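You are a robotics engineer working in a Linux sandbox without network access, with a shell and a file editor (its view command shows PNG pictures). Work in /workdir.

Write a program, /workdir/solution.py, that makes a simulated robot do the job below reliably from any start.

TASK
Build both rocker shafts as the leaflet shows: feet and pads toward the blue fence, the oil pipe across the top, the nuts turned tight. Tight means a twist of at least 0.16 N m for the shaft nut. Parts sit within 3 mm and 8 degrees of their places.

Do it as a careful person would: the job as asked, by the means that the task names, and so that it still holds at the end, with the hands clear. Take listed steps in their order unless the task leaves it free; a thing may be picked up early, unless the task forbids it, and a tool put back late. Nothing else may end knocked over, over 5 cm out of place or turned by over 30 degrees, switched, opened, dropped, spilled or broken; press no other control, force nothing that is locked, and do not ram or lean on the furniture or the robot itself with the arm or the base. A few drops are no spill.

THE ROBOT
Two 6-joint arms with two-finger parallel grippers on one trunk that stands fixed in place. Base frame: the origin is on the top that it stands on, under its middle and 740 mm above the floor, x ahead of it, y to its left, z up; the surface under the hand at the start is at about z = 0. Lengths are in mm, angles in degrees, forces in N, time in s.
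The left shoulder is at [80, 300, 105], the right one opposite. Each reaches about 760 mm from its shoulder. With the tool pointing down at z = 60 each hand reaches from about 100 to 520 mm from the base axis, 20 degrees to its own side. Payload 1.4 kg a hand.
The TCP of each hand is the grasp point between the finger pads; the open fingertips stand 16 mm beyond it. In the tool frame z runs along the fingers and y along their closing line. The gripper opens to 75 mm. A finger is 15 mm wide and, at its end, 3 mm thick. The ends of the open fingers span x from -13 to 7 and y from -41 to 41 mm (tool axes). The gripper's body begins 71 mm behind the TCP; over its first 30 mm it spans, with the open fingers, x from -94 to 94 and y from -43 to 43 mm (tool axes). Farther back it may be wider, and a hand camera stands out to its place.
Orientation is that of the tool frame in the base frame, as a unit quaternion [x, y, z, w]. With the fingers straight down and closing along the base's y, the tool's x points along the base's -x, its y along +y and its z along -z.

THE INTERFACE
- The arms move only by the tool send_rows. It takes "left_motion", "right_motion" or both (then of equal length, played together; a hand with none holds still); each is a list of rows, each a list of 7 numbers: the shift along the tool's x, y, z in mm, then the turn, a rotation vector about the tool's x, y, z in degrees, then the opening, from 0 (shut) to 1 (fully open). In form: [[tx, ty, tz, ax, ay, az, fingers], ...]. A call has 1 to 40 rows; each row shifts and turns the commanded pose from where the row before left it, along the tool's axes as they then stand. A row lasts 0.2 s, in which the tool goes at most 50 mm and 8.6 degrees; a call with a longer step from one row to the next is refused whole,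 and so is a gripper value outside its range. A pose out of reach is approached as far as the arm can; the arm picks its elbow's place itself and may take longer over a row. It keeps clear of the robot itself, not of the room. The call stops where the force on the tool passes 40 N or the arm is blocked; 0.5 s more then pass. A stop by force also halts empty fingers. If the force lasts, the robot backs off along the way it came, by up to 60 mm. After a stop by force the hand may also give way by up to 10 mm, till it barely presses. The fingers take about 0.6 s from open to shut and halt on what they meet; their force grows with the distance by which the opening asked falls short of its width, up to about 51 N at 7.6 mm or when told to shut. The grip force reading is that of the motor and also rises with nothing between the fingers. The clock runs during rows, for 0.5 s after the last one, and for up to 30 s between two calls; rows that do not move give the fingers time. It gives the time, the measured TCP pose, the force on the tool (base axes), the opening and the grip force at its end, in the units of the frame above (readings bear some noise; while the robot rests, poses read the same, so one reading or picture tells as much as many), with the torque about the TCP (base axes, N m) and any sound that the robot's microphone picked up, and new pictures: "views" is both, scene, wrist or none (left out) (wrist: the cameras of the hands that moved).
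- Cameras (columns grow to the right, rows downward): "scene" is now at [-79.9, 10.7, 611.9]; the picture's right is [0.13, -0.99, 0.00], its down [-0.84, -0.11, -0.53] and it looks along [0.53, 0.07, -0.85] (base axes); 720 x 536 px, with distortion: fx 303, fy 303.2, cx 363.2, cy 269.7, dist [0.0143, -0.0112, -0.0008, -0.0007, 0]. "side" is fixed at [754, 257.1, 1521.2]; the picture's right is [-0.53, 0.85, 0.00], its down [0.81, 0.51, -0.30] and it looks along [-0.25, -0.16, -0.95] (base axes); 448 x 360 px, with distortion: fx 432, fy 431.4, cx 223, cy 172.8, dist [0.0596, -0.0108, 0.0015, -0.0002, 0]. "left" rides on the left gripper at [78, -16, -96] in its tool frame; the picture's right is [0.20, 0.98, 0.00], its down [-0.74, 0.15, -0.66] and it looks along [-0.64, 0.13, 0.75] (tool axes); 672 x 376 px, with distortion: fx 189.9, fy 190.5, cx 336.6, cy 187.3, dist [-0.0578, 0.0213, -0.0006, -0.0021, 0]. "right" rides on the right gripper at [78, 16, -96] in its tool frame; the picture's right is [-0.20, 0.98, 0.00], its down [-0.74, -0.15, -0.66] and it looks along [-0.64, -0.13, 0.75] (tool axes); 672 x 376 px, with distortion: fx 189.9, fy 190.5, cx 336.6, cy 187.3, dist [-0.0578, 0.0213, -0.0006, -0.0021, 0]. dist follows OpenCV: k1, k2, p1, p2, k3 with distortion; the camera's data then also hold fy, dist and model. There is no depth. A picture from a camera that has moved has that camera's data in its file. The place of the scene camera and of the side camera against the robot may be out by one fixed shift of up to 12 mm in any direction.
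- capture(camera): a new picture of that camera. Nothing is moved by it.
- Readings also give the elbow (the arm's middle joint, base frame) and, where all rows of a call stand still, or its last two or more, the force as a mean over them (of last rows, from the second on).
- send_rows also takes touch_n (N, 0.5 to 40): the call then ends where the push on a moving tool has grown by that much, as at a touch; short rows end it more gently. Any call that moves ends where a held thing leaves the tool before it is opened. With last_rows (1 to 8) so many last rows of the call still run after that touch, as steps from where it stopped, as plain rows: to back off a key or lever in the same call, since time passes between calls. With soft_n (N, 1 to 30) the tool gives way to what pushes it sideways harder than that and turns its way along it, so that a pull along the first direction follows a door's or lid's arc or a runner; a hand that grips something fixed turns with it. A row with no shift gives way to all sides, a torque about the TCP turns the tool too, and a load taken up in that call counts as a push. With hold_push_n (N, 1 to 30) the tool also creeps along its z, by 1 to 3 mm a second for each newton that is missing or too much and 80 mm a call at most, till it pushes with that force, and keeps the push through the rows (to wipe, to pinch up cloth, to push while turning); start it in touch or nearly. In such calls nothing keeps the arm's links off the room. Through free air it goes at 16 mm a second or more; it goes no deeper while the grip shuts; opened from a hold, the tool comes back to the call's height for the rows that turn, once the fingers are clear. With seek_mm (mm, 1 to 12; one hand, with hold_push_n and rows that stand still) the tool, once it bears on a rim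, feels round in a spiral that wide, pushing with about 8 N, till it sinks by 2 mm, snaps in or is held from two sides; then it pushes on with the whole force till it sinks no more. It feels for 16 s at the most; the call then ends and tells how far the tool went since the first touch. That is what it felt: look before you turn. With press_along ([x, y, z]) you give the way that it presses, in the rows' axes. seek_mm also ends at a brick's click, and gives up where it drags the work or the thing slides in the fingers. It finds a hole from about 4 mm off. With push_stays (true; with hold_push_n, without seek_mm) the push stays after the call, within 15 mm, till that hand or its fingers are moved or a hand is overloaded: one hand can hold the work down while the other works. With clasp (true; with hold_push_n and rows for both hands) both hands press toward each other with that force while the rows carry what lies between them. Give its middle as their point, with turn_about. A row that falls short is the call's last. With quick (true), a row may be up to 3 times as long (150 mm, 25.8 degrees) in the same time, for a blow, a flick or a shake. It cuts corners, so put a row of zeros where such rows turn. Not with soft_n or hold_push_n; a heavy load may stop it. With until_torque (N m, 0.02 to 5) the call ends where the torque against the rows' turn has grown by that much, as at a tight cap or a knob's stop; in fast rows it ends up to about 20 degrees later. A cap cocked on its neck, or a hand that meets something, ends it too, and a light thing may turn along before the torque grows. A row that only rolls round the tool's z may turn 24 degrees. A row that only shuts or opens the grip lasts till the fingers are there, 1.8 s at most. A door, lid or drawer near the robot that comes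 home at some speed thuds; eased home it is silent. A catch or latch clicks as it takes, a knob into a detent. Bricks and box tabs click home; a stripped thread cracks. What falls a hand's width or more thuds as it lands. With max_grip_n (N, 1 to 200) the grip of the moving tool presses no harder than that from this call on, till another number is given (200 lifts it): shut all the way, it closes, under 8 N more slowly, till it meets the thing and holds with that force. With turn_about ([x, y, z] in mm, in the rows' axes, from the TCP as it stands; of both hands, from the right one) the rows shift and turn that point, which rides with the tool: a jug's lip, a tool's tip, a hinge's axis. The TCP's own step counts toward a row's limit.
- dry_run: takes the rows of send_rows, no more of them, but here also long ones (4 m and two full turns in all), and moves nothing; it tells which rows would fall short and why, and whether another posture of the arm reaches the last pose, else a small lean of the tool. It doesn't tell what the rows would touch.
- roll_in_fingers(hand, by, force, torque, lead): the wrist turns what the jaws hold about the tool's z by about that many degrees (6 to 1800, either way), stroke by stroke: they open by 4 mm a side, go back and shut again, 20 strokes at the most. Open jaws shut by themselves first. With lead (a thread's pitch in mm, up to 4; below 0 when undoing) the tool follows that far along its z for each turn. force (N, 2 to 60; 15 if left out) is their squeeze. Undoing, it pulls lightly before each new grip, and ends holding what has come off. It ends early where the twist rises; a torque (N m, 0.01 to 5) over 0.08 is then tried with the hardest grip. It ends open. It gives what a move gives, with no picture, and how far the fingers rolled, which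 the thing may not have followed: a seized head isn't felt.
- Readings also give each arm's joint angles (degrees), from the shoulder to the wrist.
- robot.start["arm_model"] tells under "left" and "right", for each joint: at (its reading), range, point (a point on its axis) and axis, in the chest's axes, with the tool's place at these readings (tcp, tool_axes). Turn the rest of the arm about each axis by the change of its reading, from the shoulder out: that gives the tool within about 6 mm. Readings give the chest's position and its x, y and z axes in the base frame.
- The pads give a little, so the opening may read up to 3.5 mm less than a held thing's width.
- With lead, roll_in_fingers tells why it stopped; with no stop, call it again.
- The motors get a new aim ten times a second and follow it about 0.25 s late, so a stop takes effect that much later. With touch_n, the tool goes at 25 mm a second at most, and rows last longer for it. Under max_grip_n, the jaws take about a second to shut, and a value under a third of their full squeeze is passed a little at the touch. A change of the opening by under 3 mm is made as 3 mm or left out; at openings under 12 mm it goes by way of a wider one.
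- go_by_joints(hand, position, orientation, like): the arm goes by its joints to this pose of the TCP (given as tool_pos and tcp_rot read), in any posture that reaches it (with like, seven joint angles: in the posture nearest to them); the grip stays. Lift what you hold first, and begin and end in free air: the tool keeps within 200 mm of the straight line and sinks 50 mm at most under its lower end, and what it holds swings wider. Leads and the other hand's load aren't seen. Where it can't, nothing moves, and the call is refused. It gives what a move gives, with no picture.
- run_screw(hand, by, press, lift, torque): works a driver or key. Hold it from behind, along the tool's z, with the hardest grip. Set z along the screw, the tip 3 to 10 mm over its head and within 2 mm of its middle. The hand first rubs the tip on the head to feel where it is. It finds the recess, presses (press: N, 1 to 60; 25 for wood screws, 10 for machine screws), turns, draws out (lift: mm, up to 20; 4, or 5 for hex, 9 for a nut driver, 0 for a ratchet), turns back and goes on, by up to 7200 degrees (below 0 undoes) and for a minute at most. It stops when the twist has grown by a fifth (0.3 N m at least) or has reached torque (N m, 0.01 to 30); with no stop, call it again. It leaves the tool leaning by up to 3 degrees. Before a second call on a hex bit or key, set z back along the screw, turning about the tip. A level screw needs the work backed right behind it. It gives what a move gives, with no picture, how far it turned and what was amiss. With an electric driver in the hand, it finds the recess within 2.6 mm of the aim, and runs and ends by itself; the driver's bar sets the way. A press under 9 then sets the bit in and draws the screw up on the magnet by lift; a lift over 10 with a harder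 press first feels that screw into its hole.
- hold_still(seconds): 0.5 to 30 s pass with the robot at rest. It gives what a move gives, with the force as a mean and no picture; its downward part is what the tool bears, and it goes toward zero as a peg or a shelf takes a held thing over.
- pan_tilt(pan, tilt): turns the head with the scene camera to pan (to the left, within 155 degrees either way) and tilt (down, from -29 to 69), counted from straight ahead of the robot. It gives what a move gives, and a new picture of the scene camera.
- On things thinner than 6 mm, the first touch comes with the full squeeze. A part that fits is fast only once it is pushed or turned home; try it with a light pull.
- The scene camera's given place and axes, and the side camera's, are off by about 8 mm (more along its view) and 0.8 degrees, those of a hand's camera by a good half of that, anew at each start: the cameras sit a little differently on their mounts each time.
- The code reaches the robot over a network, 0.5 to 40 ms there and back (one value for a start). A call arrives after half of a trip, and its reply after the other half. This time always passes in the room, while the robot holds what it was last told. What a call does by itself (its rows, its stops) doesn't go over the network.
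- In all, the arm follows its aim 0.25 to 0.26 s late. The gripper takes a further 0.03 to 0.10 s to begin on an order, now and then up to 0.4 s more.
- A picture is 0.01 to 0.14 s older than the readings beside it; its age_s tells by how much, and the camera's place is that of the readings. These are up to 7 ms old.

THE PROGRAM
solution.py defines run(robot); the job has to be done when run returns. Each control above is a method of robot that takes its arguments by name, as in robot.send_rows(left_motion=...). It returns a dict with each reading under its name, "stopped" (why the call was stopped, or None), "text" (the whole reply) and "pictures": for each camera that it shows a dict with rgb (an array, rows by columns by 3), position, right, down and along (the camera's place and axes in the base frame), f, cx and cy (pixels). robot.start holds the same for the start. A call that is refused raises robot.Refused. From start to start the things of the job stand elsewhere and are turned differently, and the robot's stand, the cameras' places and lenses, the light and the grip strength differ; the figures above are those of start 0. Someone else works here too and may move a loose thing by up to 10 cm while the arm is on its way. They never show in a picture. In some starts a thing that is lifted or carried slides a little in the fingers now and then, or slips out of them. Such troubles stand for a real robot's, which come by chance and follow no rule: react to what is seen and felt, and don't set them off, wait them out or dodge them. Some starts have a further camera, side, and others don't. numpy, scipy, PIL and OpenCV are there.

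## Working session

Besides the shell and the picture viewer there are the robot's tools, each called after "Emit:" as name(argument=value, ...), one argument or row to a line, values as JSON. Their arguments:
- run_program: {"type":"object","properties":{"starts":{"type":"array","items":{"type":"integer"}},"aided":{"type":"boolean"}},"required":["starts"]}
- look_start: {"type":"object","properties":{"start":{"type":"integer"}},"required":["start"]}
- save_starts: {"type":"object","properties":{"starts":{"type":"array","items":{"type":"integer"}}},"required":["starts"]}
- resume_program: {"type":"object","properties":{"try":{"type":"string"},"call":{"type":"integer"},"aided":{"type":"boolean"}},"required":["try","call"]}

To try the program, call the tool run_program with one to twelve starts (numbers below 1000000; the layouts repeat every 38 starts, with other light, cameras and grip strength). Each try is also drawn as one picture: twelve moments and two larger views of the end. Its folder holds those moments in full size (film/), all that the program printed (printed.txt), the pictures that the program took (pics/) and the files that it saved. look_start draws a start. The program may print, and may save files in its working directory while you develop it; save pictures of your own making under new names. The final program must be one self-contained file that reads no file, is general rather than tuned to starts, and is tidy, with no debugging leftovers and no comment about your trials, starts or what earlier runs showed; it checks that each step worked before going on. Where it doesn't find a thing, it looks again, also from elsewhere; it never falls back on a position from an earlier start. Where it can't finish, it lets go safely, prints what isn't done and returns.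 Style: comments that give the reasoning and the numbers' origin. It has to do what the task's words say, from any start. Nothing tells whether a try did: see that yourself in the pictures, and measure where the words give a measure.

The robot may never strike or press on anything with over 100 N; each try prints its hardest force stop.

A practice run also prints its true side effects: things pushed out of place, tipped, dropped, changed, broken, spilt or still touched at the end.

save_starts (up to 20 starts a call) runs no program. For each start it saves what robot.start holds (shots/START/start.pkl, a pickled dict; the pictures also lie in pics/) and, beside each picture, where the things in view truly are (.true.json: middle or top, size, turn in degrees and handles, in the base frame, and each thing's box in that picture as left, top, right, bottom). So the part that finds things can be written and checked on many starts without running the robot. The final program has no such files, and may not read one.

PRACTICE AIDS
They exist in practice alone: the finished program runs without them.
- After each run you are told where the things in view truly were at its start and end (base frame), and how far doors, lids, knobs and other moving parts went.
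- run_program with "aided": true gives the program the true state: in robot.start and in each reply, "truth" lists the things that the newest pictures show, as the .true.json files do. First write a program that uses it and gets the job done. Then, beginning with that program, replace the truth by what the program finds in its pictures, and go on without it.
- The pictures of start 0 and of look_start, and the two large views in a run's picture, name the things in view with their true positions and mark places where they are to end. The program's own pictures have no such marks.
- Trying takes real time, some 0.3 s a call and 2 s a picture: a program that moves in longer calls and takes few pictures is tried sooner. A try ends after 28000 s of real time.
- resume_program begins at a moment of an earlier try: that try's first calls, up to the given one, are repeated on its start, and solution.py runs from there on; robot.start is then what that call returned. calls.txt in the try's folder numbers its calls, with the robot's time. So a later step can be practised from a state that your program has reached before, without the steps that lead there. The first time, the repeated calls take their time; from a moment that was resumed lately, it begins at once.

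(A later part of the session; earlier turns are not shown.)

```bash
cd /workdir; ls; ls dev src; wc -l src/*.py; cat dev/mk2.sh; cat dev/h.py | head -120
```

```text
dev
pics
runs
shots
solution.py
src
start0
v
dev:
all.sh
allt.pkl
arms.pkl
ba.py
base.py
cal1.py
cal2.py
cal3.py
cal4.py
cal5.py
cal6.py
cal7.py
cal8.py
cal9.py
calls.py
cam.py
ctx.sh
det.pkl
e1.py
e10.py
e11.py
e12.py
e13.py
e14.py
e15.py
e16.py
e17.py
e18.py
e19.py
e2.py
e20.py
e3.py
e4.py
e5.py
e6.py
e7.py
e8.py
e9.py
ed.py
edge.py
fing.pkl
fing1.py
fix1.py
fix2.py
fix3.py
fixtures.pkl
h.py
keep.py
keep10.py
keep2.py
keep3.py
keep4.py
keep5.py
keep6.py
keep7.py
keep8.py
keep9.py
kin.py
lag.py
layouts.py
lib.py
mk.sh
mk2.sh
mon.sh
mont.py
notes.txt
parts1.py
sh.py
short.py
sim.py
slips.py
sv.py
sw.py
t1.py
t10.py
t11.py
t12.py
t13.py
t14.py
t15.py
t16.py
t17.py
t18.py
t19.py
t2.py
t20.py
t21.py
t22.py
t23.py
t24.py
t25.py
t26.py
t27.py
t28.py
t3.py
t4.py
t5.py
t6.py
t7.py
t8.py
t9.py
t_fix.py
t_kin.py

src:
a_geometry.py
b_shapes.py
c_parts.py
d_vision.py
e_room.py
f_arm.py
g_plan.py
h_find.py
i_moves.py
j_job.py
   253 src/a_geometry.py
   146 src/b_shapes.py
   187 src/c_parts.py
   262 src/d_vision.py
   216 src/e_room.py
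   212 src/f_arm.py
   226 src/g_plan.py
   312 src/h_find.py
   282 src/i_moves.py
   524 src/j_job.py
  2620 total
#!/bin/bash
cat /workdir/src/[a-y]_*.py "$@" > /workdir/solution.py

# ---- dev harness
import pickle,time,io,zlib,traceback
np.set_printoptions(suppress=True,linewidth=200,precision=1)
LOG=[]; CALLS=[]; NOTES=[]; SNAP={}
def note(*a,fit=None,parts=None):
    if parts is not None and hasattr(parts[0],'log'):
        l=parts[0].log; l['mask']=np.packbits(parts[0].mask); l['frame']=parts[0].frame.copy(); l['tag']+=' find'
        l['px']=np.vstack([np.zeros((0,2))]+[parts[0].project(place(p.frame,p.kind.shape.points[::2])) for p in parts[1]]); l['found']=[(p.kind.name,p.frame,p.trust,p.features) for p in parts[1]]
    s=' '.join('%.2f'%x if isinstance(x,(float,np.floating)) else str(x) for x in a)
    NOTES.append('%4d p%-3d %s'%(CALLS[-1]['n'] if CALLS else 0,len(LOG)-1,s))
    if fit is not None and hasattr(fit.view,'log'):
        l=fit.view.log; l['px']=np.vstack([l.get('px',np.zeros((0,2))),fit.visible(fit.x)[1]]); l['tag']=(l['tag']+' '+str(a[0]).strip())[:28]
def look(self):
    p=self.robot.capture(camera=self.hand)['pictures'][self.hand]
    v=View(p); v.cover_gripper(self.mount,self.gap); v.frame=self.tool@self.mount
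    p=dict(p); p['jpg']=cv2.imencode('.webp',p.pop('rgb'),[cv2.IMWRITE_WEBP_QUALITY,101])[1]
    LOG.append(dict(cam=self.hand,h=self.hand,tag='',pic=p,frame=v.frame.copy(),mount=self.mount,gap=self.gap,q=self.q.copy(),n=CALLS[-1]['n'],
       chain=dict(vars(self.chain)),kind=self.kind and self.kind.name,hold=self.hold)); v.log=LOG[-1]
    return v
Arm.look=look
class Spy:
    def __init__(s,robot,n=0): s.r=robot; s.start=robot.start; s.Refused=robot.Refused; s.n=n
    def __getattr__(s,name):
        def call(**k):
            out=getattr(s.r,name)(**k); s.n+=name!='dry_run'
            CALLS.append(dict(n=s.n,name=name,args=k,out={a:b for a,b in out.items() if a!='pictures'}))
            if out.get('stopped'): note('STOP',out['stopped'])
            if 'scene' in out.get('pictures',{}):
                p=dict(out['pictures']['scene']); p['jpg']=cv2.imencode('.webp',p.pop('rgb'),[cv2.IMWRITE_WEBP_QUALITY,101])[1]; LOG.append(dict(cam='scene',tag='scene',pic=p,n=s.n))
            return out
        return call
_send=Arm.send
def send(self,commands,**o):
    try: return _send(self,commands,**o)
    finally: CALLS[-1].update(h=self.hand,cmds=np.array(commands),motors=self.motors.copy(),tool=self.tool)
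Arm.send=send
CLS=lambda:{k:v for k,v in globals().items() if isinstance(v,type) and v.__module__==Arm.__module__}
def freeze(o):
    if isinstance(o,Kind): return ('@kind',o.name)
    if isinstance(o,Spy): return ('@robot',)
    if type(o).__name__ in CLS(): return ('@obj',type(o).__name__,id(o),{k:freeze(v) for k,v in vars(o).items() if k not in ('tones','slants','rgb','log')})
    if isinstance(o,list): return [freeze(x) for x in o]
    if isinstance(o,dict): return {freeze(k):freeze(v) for k,v in o.items()}
    return o.copy() if isinstance(o,np.ndarray) else o
def thaw(o,robot,seen):
    if isinstance(o,tuple) and o and isinstance(o[0],str) and o[0][:1]=='@':
        if o[0]=='@kind': return [k for k in KINDS if k.name==o[1]][0]
        if o[0]=='@robot': return robot
        if o[2] not in seen: seen[o[2]]=x=object.__new__(CLS()[o[1]]); vars(x).update({k:thaw(v,robot,seen) for k,v in o[3].items()})
        return seen[o[2]]
    if isinstance(o,list): return [thaw(x,robot,seen) for x in o]
    if isinstance(o,dict): return {thaw(k,robot,seen):thaw(v,robot,seen) for k,v in o.items()}
    return o
def snap(job): SNAP[job.robot.n]=zlib.compress(pickle.dumps(freeze(job)),1); note('SNAP',job.robot.n,len(job.work.fitted),'clock',[c['out']['clock'] for c in CALLS if 'clock' in c['out']][-1:])
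def restore(robot,run,n):
    job=thaw(pickle.loads(zlib.decompress(pickle.load(open('/workdir/runs/%s/log.pkl'%run,'rb'))['snap'][n])),robot,{})
    for a in job.arms.values(): a.command=None; a.bound_for=None; a.trail=[]
    vars(job).setdefault('setbacks',[]); vars(job).setdefault('lost_at',{}); vars(job).setdefault('last_place',None)
    if job.bench.bare.shape!=BENCH.shape[:2]: old=job.bench; job.bench=Bench(job.work.fixture); job.bench.parts=old.parts; job.stale=True
    vars(job.bench).setdefault('odd',job.bench.bare&False)
    return job
def save(**k):
    pickle.dump(dict(log=LOG,calls=CALLS,snap=SNAP,**k),open('log.pkl','wb')); open('notes.txt','w').write('\n'.join(NOTES)+'\n')
_head=Job.head_view
def head_view(s,*a):
    v=_head(s,*a); v.log=LOG[-1]; return v
Job.head_view=head_view
_step,_run,_check=Job.step,run,Job.check_rockers
UPTO=99; RESUME=None; JOB=[]
def step(s,kind,shaft):
    JOB[:]=[s]; s.asked=getattr(s,'asked',0)+1
    if s.asked<=len(s.work.fitted): return
    if vars(s).pop('stale',0): s.overlook(s.head_views())
    snap(s)
    if len(s.work.fitted)>=UPTO: raise Trouble('enough')
    _step(s,kind,shaft)
def check(s):
    if s.asked<len(s.work.fitted): return []
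    snap(s); return _check(s)
Job.step,Job.check_rockers=step,check
def run(robot):
    spy=Spy(robot,RESUME[1] if RESUME else 0)
    if RESUME:
        Job.__init__=lambda s,r:vars(s).update(vars(restore(r,*RESUME)),asked=0); Job.prepare=lambda s:None
    try: _run(spy)
    except Exception: note('CRASH',traceback.format_exc()); raise
    finally: save(fixture=JOB and JOB[0].work.fixture,parts=JOB and [(p.kind.name,p.frame,p.trust) for p in JOB[0].bench.parts])
```

```bash
cd /workdir/src; cat a_geometry.py b_shapes.py
```

```text
from collections import Counter
from copy import copy
from itertools import product
from operator import itemgetter

import cv2
import numpy as np
from scipy.sparse.csgraph import dijkstra
from scipy.spatial.transform import Rotation

# ----------------------------------------------------------------------------
# Geometry. Poses are 4 x 4 matrices; lengths are in mm and angles in degrees.
# ----------------------------------------------------------------------------
inv = np.linalg.inv
norm = np.linalg.norm


def pose(rot=None, at=(0, 0, 0)):
    rot = np.eye(3) if rot is None else np.asarray(rot)
    at = np.asarray(at, float)
    out = np.zeros(np.broadcast_shapes(rot.shape[:-2], at.shape[:-1]) + (4, 4))
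    out[..., :3, :3], out[..., :3, 3], out[..., 3, 3] = rot, at, 1
    return out


def turn(axis, angle):
    """Rotation(s) about the axis 0, 1 or 2."""
    a = np.radians(angle)
    i, j = (axis + 1) % 3, (axis + 2) % 3
    out = np.zeros(np.shape(a) + (3, 3))
    out[..., axis, axis] = 1
    out[..., i, i] = out[..., j, j] = np.cos(a)
    out[..., j, i], out[..., i, j] = np.sin(a), -np.sin(a)
    return out


def flat(x, y, z=0.0, yaw=0.0):
    """The pose of something that lies level."""
    return pose(turn(2, yaw), np.stack(np.broadcast_arrays(x, y, z), -1))


def nudge(v):
    """The pose of a shift v[:3] and a rotation vector v[3:]."""
    v = np.asarray(v, float)
    return pose(Rotation.from_rotvec(v[..., 3:], degrees=True).as_matrix(), v[..., :3])


def rotvec(rot):
    return Rotation.from_matrix(rot).as_rotvec(degrees=True)


def six(frame):
    """The inverse of nudge."""
    return np.concatenate([frame[..., :3, 3], rotvec(frame[..., :3, :3])], -1)


def place(frame, points):
    """Points of a frame (or of a stack of frames) in the frame above it."""
    return points @ np.swapaxes(frame[..., :3, :3], -1, -2) + frame[..., None, :3, 3]


def shifted(frame, by):
    out = frame.copy()
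    out[..., :3, 3] += by
    return out


def slid(frame, x, y, yaw):
    """The frame, shifted over the bench and turned about the upright through its origin."""
    spot = pose(at=frame[:3, 3])
    return spot @ flat(x, y, 0, yaw) @ inv(spot) @ frame


def lowest(frames, balls):
    """The height of the lowest of a frame's balls (x, y, z, radius)."""
    return (frames[..., 2, :3] @ balls[:, :3].T - balls[:, 3]).min(-1) + frames[..., 2, 3]


def yaw_of(frame):
    return np.degrees(np.arctan2(frame[..., 1, 0] - frame[..., 0, 1],
                                 frame[..., 0, 0] + frame[..., 1, 1]))


def lean_of(frame):
    return np.degrees(np.arccos(np.clip(frame[..., 2, 2], -1, 1)))


def wrap(angle, period=360.0):
    return (angle + period / 2) % period - period / 2


def attitude(heading, pitch):
    """Fingers down, then swung toward the heading by pitch: the closing line stays level."""
    return turn(2, heading) @ turn(1, 180.0 - np.asarray(pitch))


def heading_of(tool):
    """The way that the hand faces; the closing line lies across it."""
    return np.degrees(np.arctan2(-tool[..., 0, 1], tool[..., 1, 1]))


def between(a, b, steps):
    """Poses on the straight way from a (left out) to b."""
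    t = np.arange(1, steps + 1)[:, None] / steps
    swing = Rotation.from_rotvec(t * rotvec(a[:3, :3].T @ b[:3, :3]), degrees=True)
    return pose(a[:3, :3] @ swing.as_matrix(), a[:3, 3] + t * (b[:3, 3] - a[:3, 3]))


# ----------------------------------------------------------------------------
# The arm's kinematics, with the lengths that robot.start["arm_model"] gives.
# Joints: base yaw, shoulder, elbow, wrist pitch, wrist yaw, roll; the same signs for both arms.
# ----------------------------------------------------------------------------
SIDE = {"left": 1, "right": -1}
OTHER = {"left": "right", "right": "left"}
BASE = {hand: np.array([60.0, 300.0 * side, 0.0]) for hand, side in SIDE.items()}
SHOULDER = (20.0, 105.0)            # out from the base axis, and up
UPPER_ARM, FOREARM, WRIST = 264.0, 252.2, 74.0
FOREARM_CRANK = 13.76               # the forearm's line against the elbow's reading
TCP_FROM_WRIST = np.array([43.95, 0.0, 166.3])   # the fingers stand off the roll axis
JOINT_LOW = np.array([-148.0, -88, 2, -88, -88, -118])
JOINT_HIGH = np.array([148.0, 118, 175, 88, 88, 118])


def links(hand, q):
    """The shoulder, elbow and wrist points and the tool's pose for joint angles q[..., 6]."""
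    q = np.asarray(q, float)
    yaw = turn(2, q[..., 0])

    def along(angle, length):
        return (yaw @ turn(1, angle))[..., 2] * length

    shoulder = BASE[hand] + yaw @ np.array([SHOULDER[0], 0, SHOULDER[1]])
    elbow = shoulder + along(q[..., 1], UPPER_ARM)
    wrist = elbow + along(q[..., 1] + q[..., 2] - FOREARM_CRANK, FOREARM)
    pitch = q[..., 1:4].sum(-1)
    pivot = wrist + along(pitch, WRIST)
    rot = yaw @ turn(1, pitch) @ turn(0, q[..., 4]) @ turn(2, q[..., 5])
    return shoulder, elbow, wrist, pivot, pose(rot, pivot + rot @ TCP_FROM_WRIST)


def forward(hand, q):
    return links(hand, q)[-1]


def inverse(hand, tool):
    """Joint angles for tool poses; out of reach the elbow comes out stretched."""
    rot = tool[..., :3, :3]
    pivot = tool[..., :3, 3] - rot @ TCP_FROM_WRIST - BASE[hand]
    yaw = np.degrees(np.arctan2(pivot[..., 1], pivot[..., 0]))
    local = turn(2, -yaw) @ rot
    pitch = np.degrees(np.arctan2(local[..., 0, 2], local[..., 2, 2])) % 360
    side = -np.degrees(np.arcsin(np.clip(local[..., 1, 2], -1, 1)))
    roll = np.degrees(np.arctan2(local[..., 1, 0], local[..., 1, 1]))
    radius = np.hypot(pivot[..., 0], pivot[..., 1])
    out = radius - SHOULDER[0] - WRIST * np.sin(np.radians(pitch))
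    up = pivot[..., 2] - SHOULDER[1] - WRIST * np.cos(np.radians(pitch))
    cosine = (out ** 2 + up ** 2 - UPPER_ARM ** 2 - FOREARM ** 2) / (2 * UPPER_ARM * FOREARM)
    bend = np.arccos(np.clip(cosine, -1, 1))
    lean = np.degrees(np.arctan2(out, up)
                      - np.arctan2(FOREARM * np.sin(bend), UPPER_ARM + FOREARM * np.cos(bend)))
    elbow = np.degrees(bend) + FOREARM_CRANK
    return np.stack([yaw, lean, elbow, pitch - lean - elbow, side, roll], -1)


def leeway(q):
    """How many degrees the joints keep from the nearest limit."""
    angles = np.radians([q[..., 1], q[..., 1] + q[..., 2] - FOREARM_CRANK, q[..., 1:4].sum(-1)])
    radius = SHOULDER[0] + np.tensordot([UPPER_ARM, FOREARM, WRIST], np.sin(angles), 1)
    # A stretched elbow and a wrist over the base axis are singular, so they count as limits. So does
    # the fold of elbow and wrist from which dry_run tells that the arm would meet itself.
    return np.min([np.minimum(q - JOINT_LOW, JOINT_HIGH - q).min(-1), q[..., 2] - FOREARM_CRANK - 12,
                   (radius - 50) / 4, 167 - q[..., 2] - q[..., 3] / 2], 0)


def gravity_levers(hand, q):
    """What gravity does at each joint, from rough link weights (in kg m)."""
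    q = np.asarray(q, float)
    shoulder, elbow, wrist, pivot, tool = links(hand, q)
    yaw = turn(2, q[..., 0])
    across = yaw[..., 1]
    grip = pivot + tool[..., :3, :3] @ np.array([5.0, 0, 70])
    masses = [(1.4, (shoulder + elbow) / 2), (1.0, (elbow + wrist) / 2), (0.4, wrist),
              (0.4, pivot), (0.7, grip)]
    joints = [(shoulder, across, 0), (elbow, across, 1), (wrist, across, 3),
              (pivot, (yaw @ turn(1, q[..., 1:4].sum(-1)))[..., 0], 4), (pivot, tool[..., :3, 2], 4)]
    out = [sum(m * (np.cross(at - point, [0, 0, -1]) * axis).sum(-1) for m, at in masses[first:])
           for point, axis, first in joints]
    return np.stack([0 * out[0]] + out, -1) / 1000


# Roughly how many mm the fingertips travel for a degree of each joint.
JOINT_TRAVEL = np.array([7.0, 8, 7, 4.5, 3.2, 1.5])


class Chain:
    """Where an arm truly is for given joint readings: a Kalman filter fed by its own camera.

    The state is the base's error (6), the joints' offsets (6), their give under gravity (6), a
    shift of the tool (3) and a local rest (6) that fades as the arm moves on. The spreads are
    those of fits to many views of the fixture; the wrist's offsets are by far the largest.
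    """
    SPREAD = np.array([12, 12, 6, 0.6, 0.6, 2, 0.1, 0.3, 0.3, 3, 2, 4, 0.01, 0.2, 0.2, 2, 2, 2,
                       2, 1, 4, 0.6, 0.6, 0.6, 0.15, 0.15, 0.15])
    GIVE = np.array([0, 0.35, 0.2, 3, 4, 0])     # degrees per kg m
    LOCAL = slice(21, 27)

    def __init__(self, hand):
        self.hand = hand
        self.state, self.covariance = np.zeros(len(self.SPREAD)), np.diag(self.SPREAD ** 2)

    def parts(self, q, state):
        """The base's correction, the joints' errors and the tool's correction."""
        base = pose(at=BASE[self.hand]) @ nudge(state[..., :6]) @ pose(at=-BASE[self.hand])
        errors = state[..., 6:12] + (self.GIVE + state[..., 12:18]) * gravity_levers(self.hand, q)
        return base, errors, pose(at=state[..., 18:21]) @ nudge(state[..., self.LOCAL])

    def links(self, q):
        """The links in the arm's own frame, and that frame."""
        base, errors, tip = self.parts(q, self.state)
        *points, tool = links(self.hand, q + errors)
        return (*points, tool @ tip, base)

    def tool(self, q, state=None):
        base, errors, tip = self.parts(q, self.state if state is None else state)
        return base @ forward(self.hand, q + errors) @ tip

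    def solve(self, tool):
        """The joint readings that bring the tool to these poses."""
        base, _, tip = self.parts(np.zeros(6), self.state)
        true = inverse(self.hand, inv(base) @ tool @ inv(tip))
        return true - self.parts(true - self.state[6:12], self.state)[1]

    def slopes(self, q):
        return six(inv(self.tool(q)) @ self.tool(q, self.state + 0.01 * np.eye(len(self.state)))).T / 0.01

    def doubt(self, q):
        """The covariance of the tool's pose, as a nudge."""
        slopes = self.slopes(q)
        return slopes @ self.covariance @ slopes.T

    def learn(self, q, found, covariance):
        """Take in a picture's verdict: the tool's nudge and the covariance that is left of doubt."""
        doubt = self.doubt(q)
        gain = self.covariance @ self.slopes(q).T @ inv(doubt)
        self.state = self.state + gain @ found
        self.covariance = self.covariance - gain @ (doubt - covariance) @ gain.T

    def moved(self, distance):
        keep = np.ones(len(self.state))
        keep[self.LOCAL] = np.exp(-distance / 200)
        self.state = self.state * keep
        self.covariance = (self.covariance * np.outer(keep, keep)
                           + np.diag((1 - keep ** 2) * self.SPREAD ** 2))


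# ----------------------------------------------------------------------------
# Shapes: the edges that a camera can see of a thing, and the solids that hide edges.
# ----------------------------------------------------------------------------
def circle(x, y, radius, count=16):
    a = np.arange(count) * 2 * np.pi / count
    return np.c_[x + radius * np.cos(a), y + radius * np.sin(a)]


class Shape:
    """Edge points with their tangents. Where radii isn't 0 the point is on a round bar's axis."""

    def __init__(self):
        self.points, self.tangents, self.radii = np.zeros((0, 3)), np.zeros((0, 3)), np.zeros(0)
        self.solids = []

    def add(self, points, tangents, radius=0.0):
        self.points = np.vstack([self.points, points])
        self.tangents = np.vstack([self.tangents, np.broadcast_to(tangents, np.shape(points))])
        self.radii = np.r_[self.radii, np.broadcast_to(radius, len(points))]

    def line(self, a, b, count, radius=0.0):
        a, b = np.array(a, float), np.array(b, float)
        self.add(a + (np.arange(count)[:, None] + 0.5) / count * (b - a), (b - a) / norm(b - a), radius)

    def arc(self, x, y, z, radius, count, start=0, end=360):
        a = np.radians(start + (np.arange(count) + 0.5) / count * (end - start))
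        self.add(np.c_[x + radius * np.cos(a), y + radius * np.sin(a), z + 0 * a],
                 np.c_[-np.sin(a), np.cos(a), 0 * a])

    def rod(self, a, b, radius, count):
        """A round bar: its two outlines depend on where it is seen from."""
        for signed in {radius, -radius}:
            self.line(a, b, count, signed)

    def prism(self, outline, low, high):
        """An upright convex solid (outline counter-clockwise), kept as half spaces."""
        q = np.array(outline, float)
        side = np.roll(q, -1, 0) - q
        n = np.c_[side[:, 1], -side[:, 0]] / norm(side, axis=1)[:, None]
        self.solids.append(np.vstack([np.c_[n, 0 * n[:, 0], (n * q).sum(1)],
                                      [0, 0, 1, high], [0, 0, -1, -low]]))

    def box(self, x0, x1, y0, y1, z0, z1, bevel, counts, foot=False):
        """A box. Of edges rounded by a bevel only the outline shows."""
        def corners(inset):
            return [(x0 + inset, y0 + inset), (x1 - inset, y0 + inset),
                    (x1 - inset, y1 - inset), (x0 + inset, y1 - inset)]

        self.prism(corners(0.2 * bevel), z0 + 0.2 * bevel, z1 - 0.2 * bevel)
        ends = corners(bevel)
        for i, (a, b) in enumerate(zip(ends, ends[1:] + ends[:1])):
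            for z in (z1 - bevel, z0 + bevel)[:1 + foot]:
                self.rod((*a, z), (*b, z), bevel, counts[i % 2])
            self.rod((*a, z0 + bevel), (*a, z1 - bevel), bevel, counts[2])

    def edges(self, eye):
        toward = eye - self.points
        toward -= self.tangents * (toward * self.tangents).sum(1, keepdims=True)
        far = norm(toward, axis=1, keepdims=True) + 1e-9
        radii = self.radii[:, None]
        near = np.minimum(np.abs(radii) / far, 1.0)
        return self.points + (np.abs(radii) * near * toward + radii * np.sqrt(1 - near ** 2)
                              * np.cross(self.tangents, toward)) / far, self.tangents

    def hides(self, eye, points, shrink=0.4):
        """Which of the points lie behind one of the solids."""
        hidden = np.zeros(len(points), bool)
        for planes in self.solids:
            room = planes[:, 3] - shrink - planes[:, :3] @ eye
            rate = (points - eye) @ planes[:, :3].T
            t = room / np.where(np.abs(rate) < 1e-9, 1e-9, rate)
            enter = np.where(rate <= -1e-9, t, -np.inf).max(1)
            leave = np.where(rate > -1e-9, t, np.inf).min(1)
            hidden |= (enter < leave) & (enter < 1) & (leave > 0)
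        return hidden


def in_sight(eye, points, blockers, shrink=0.4):
    """Which points none of the blockers, (shape, pose) pairs, hides."""
    shown = np.ones(len(points), bool)
    for shape, frame in blockers:
        back = inv(frame)
        shown &= ~shape.hides(place(back, eye[None])[0], place(back, points), shrink)
    return shown


# The fixture, measured from hand camera pictures. Its origin is on the bench midway between the
# shafts; x runs along the fence from the IN shaft to the EX shaft, y toward the fence.
SHAFT_X = (-65.0, 65.0)
PLATE = (-135.1, 124.9, -44.4, 75.2, 2.1, 11.7)     # x0, x1, y0, y1, z0, z1; between its bevels
FENCE = (-129.8, 115.7, 30.1, 38.9, 12.0, 151.1)
BLOCK = (-24.2, 24.2, -22.8, 24.5, 12.0, 34.1)      # under each shaft
BOLT_X, BOLT_Y = (-122.0, 112.0), (-32.1, 63.0)
SEAT_Z, SHOULDER_Z, STUD_TOP = 40.0, 146.0, 176.1
SHAFT_RADIUS, STUD_RADIUS = 9.8, 5.37


def fixture_shape(stacks=(SEAT_Z, SEAT_Z)):
    """stacks: how high the two shafts are covered by parts."""
    shape = Shape()
    shape.box(*PLATE, 0, (24, 12, 1), foot=True)
    shape.box(*FENCE, 4.2, (24, 1, 14))
    shape.line((FENCE[0] + 3, FENCE[2], 14.2), (FENCE[1] - 3, FENCE[2], 14.2), 16)
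    for x in BOLT_X:                                # the washers of the front bolts
        shape.arc(x, BOLT_Y[0], 15.4, 8.25, 12)
    for x, stack in zip(SHAFT_X, stacks):
        shape.box(x + BLOCK[0], x + BLOCK[1], *BLOCK[2:], 0, (5, 5, 2))
        shape.arc(x, 0, 36.8, 15, 12)               # the foot of the boss that the parts sit on
        shape.prism(circle(x, 0, SHAFT_RADIUS), BLOCK[5], SHOULDER_Z)
        shape.prism(circle(x, 0, STUD_RADIUS), SHOULDER_Z, STUD_TOP)
        if stack < SHOULDER_Z - 12:
            shape.rod((x, 0, stack + 5), (x, 0, SHOULDER_Z - 3), SHAFT_RADIUS,
                      int((SHOULDER_Z - stack) / 6))
            shape.arc(x, 0, SHOULDER_Z, 9.45, 12)
        if stack < STUD_TOP - 12:
            shape.rod((x, 0, max(stack, SHOULDER_Z) + 4), (x, 0, STUD_TOP - 3), STUD_RADIUS, 8)
            shape.arc(x, 0, STUD_TOP, 5.05, 8)
    return shape


# A finger's outline in the tool frame, measured from the hand cameras: at each z its thickness
# (on the flat face toward the camera, at x = 5.7) and the x of its curved back.
FINGER_Z = np.array([16.0, 8, 0, -10, -25, -40])
FINGER_THICK = np.array([3.0, 4.44, 5.88, 7.52, 13.53, 19.78])
FINGER_BACK = np.array([-2.0, -12.19, -20.21, -28.7, -41.73, -54.52])
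FINGER_FACE = 5.7


def finger_outline(side, gap):
    outer = np.c_[FINGER_FACE + 0 * FINGER_Z, side * (gap / 2 + FINGER_THICK), FINGER_Z]
    inner = np.c_[FINGER_BACK, side * (gap / 2 + 0.051 * (16 - FINGER_Z)), FINGER_Z]
    return outer, inner


def finger_shape(gap):
    shape = Shape()
    for side in (-1, 1):
        outer, inner = finger_outline(side, gap)
        shape.line((FINGER_FACE, side * gap / 2, 16), outer[0], 3)
        for i in range(5):
            shape.line(outer[i], outer[i + 1], 4)
            if i:
                shape.line(inner[i], inner[i + 1], 4)
    return shape
```

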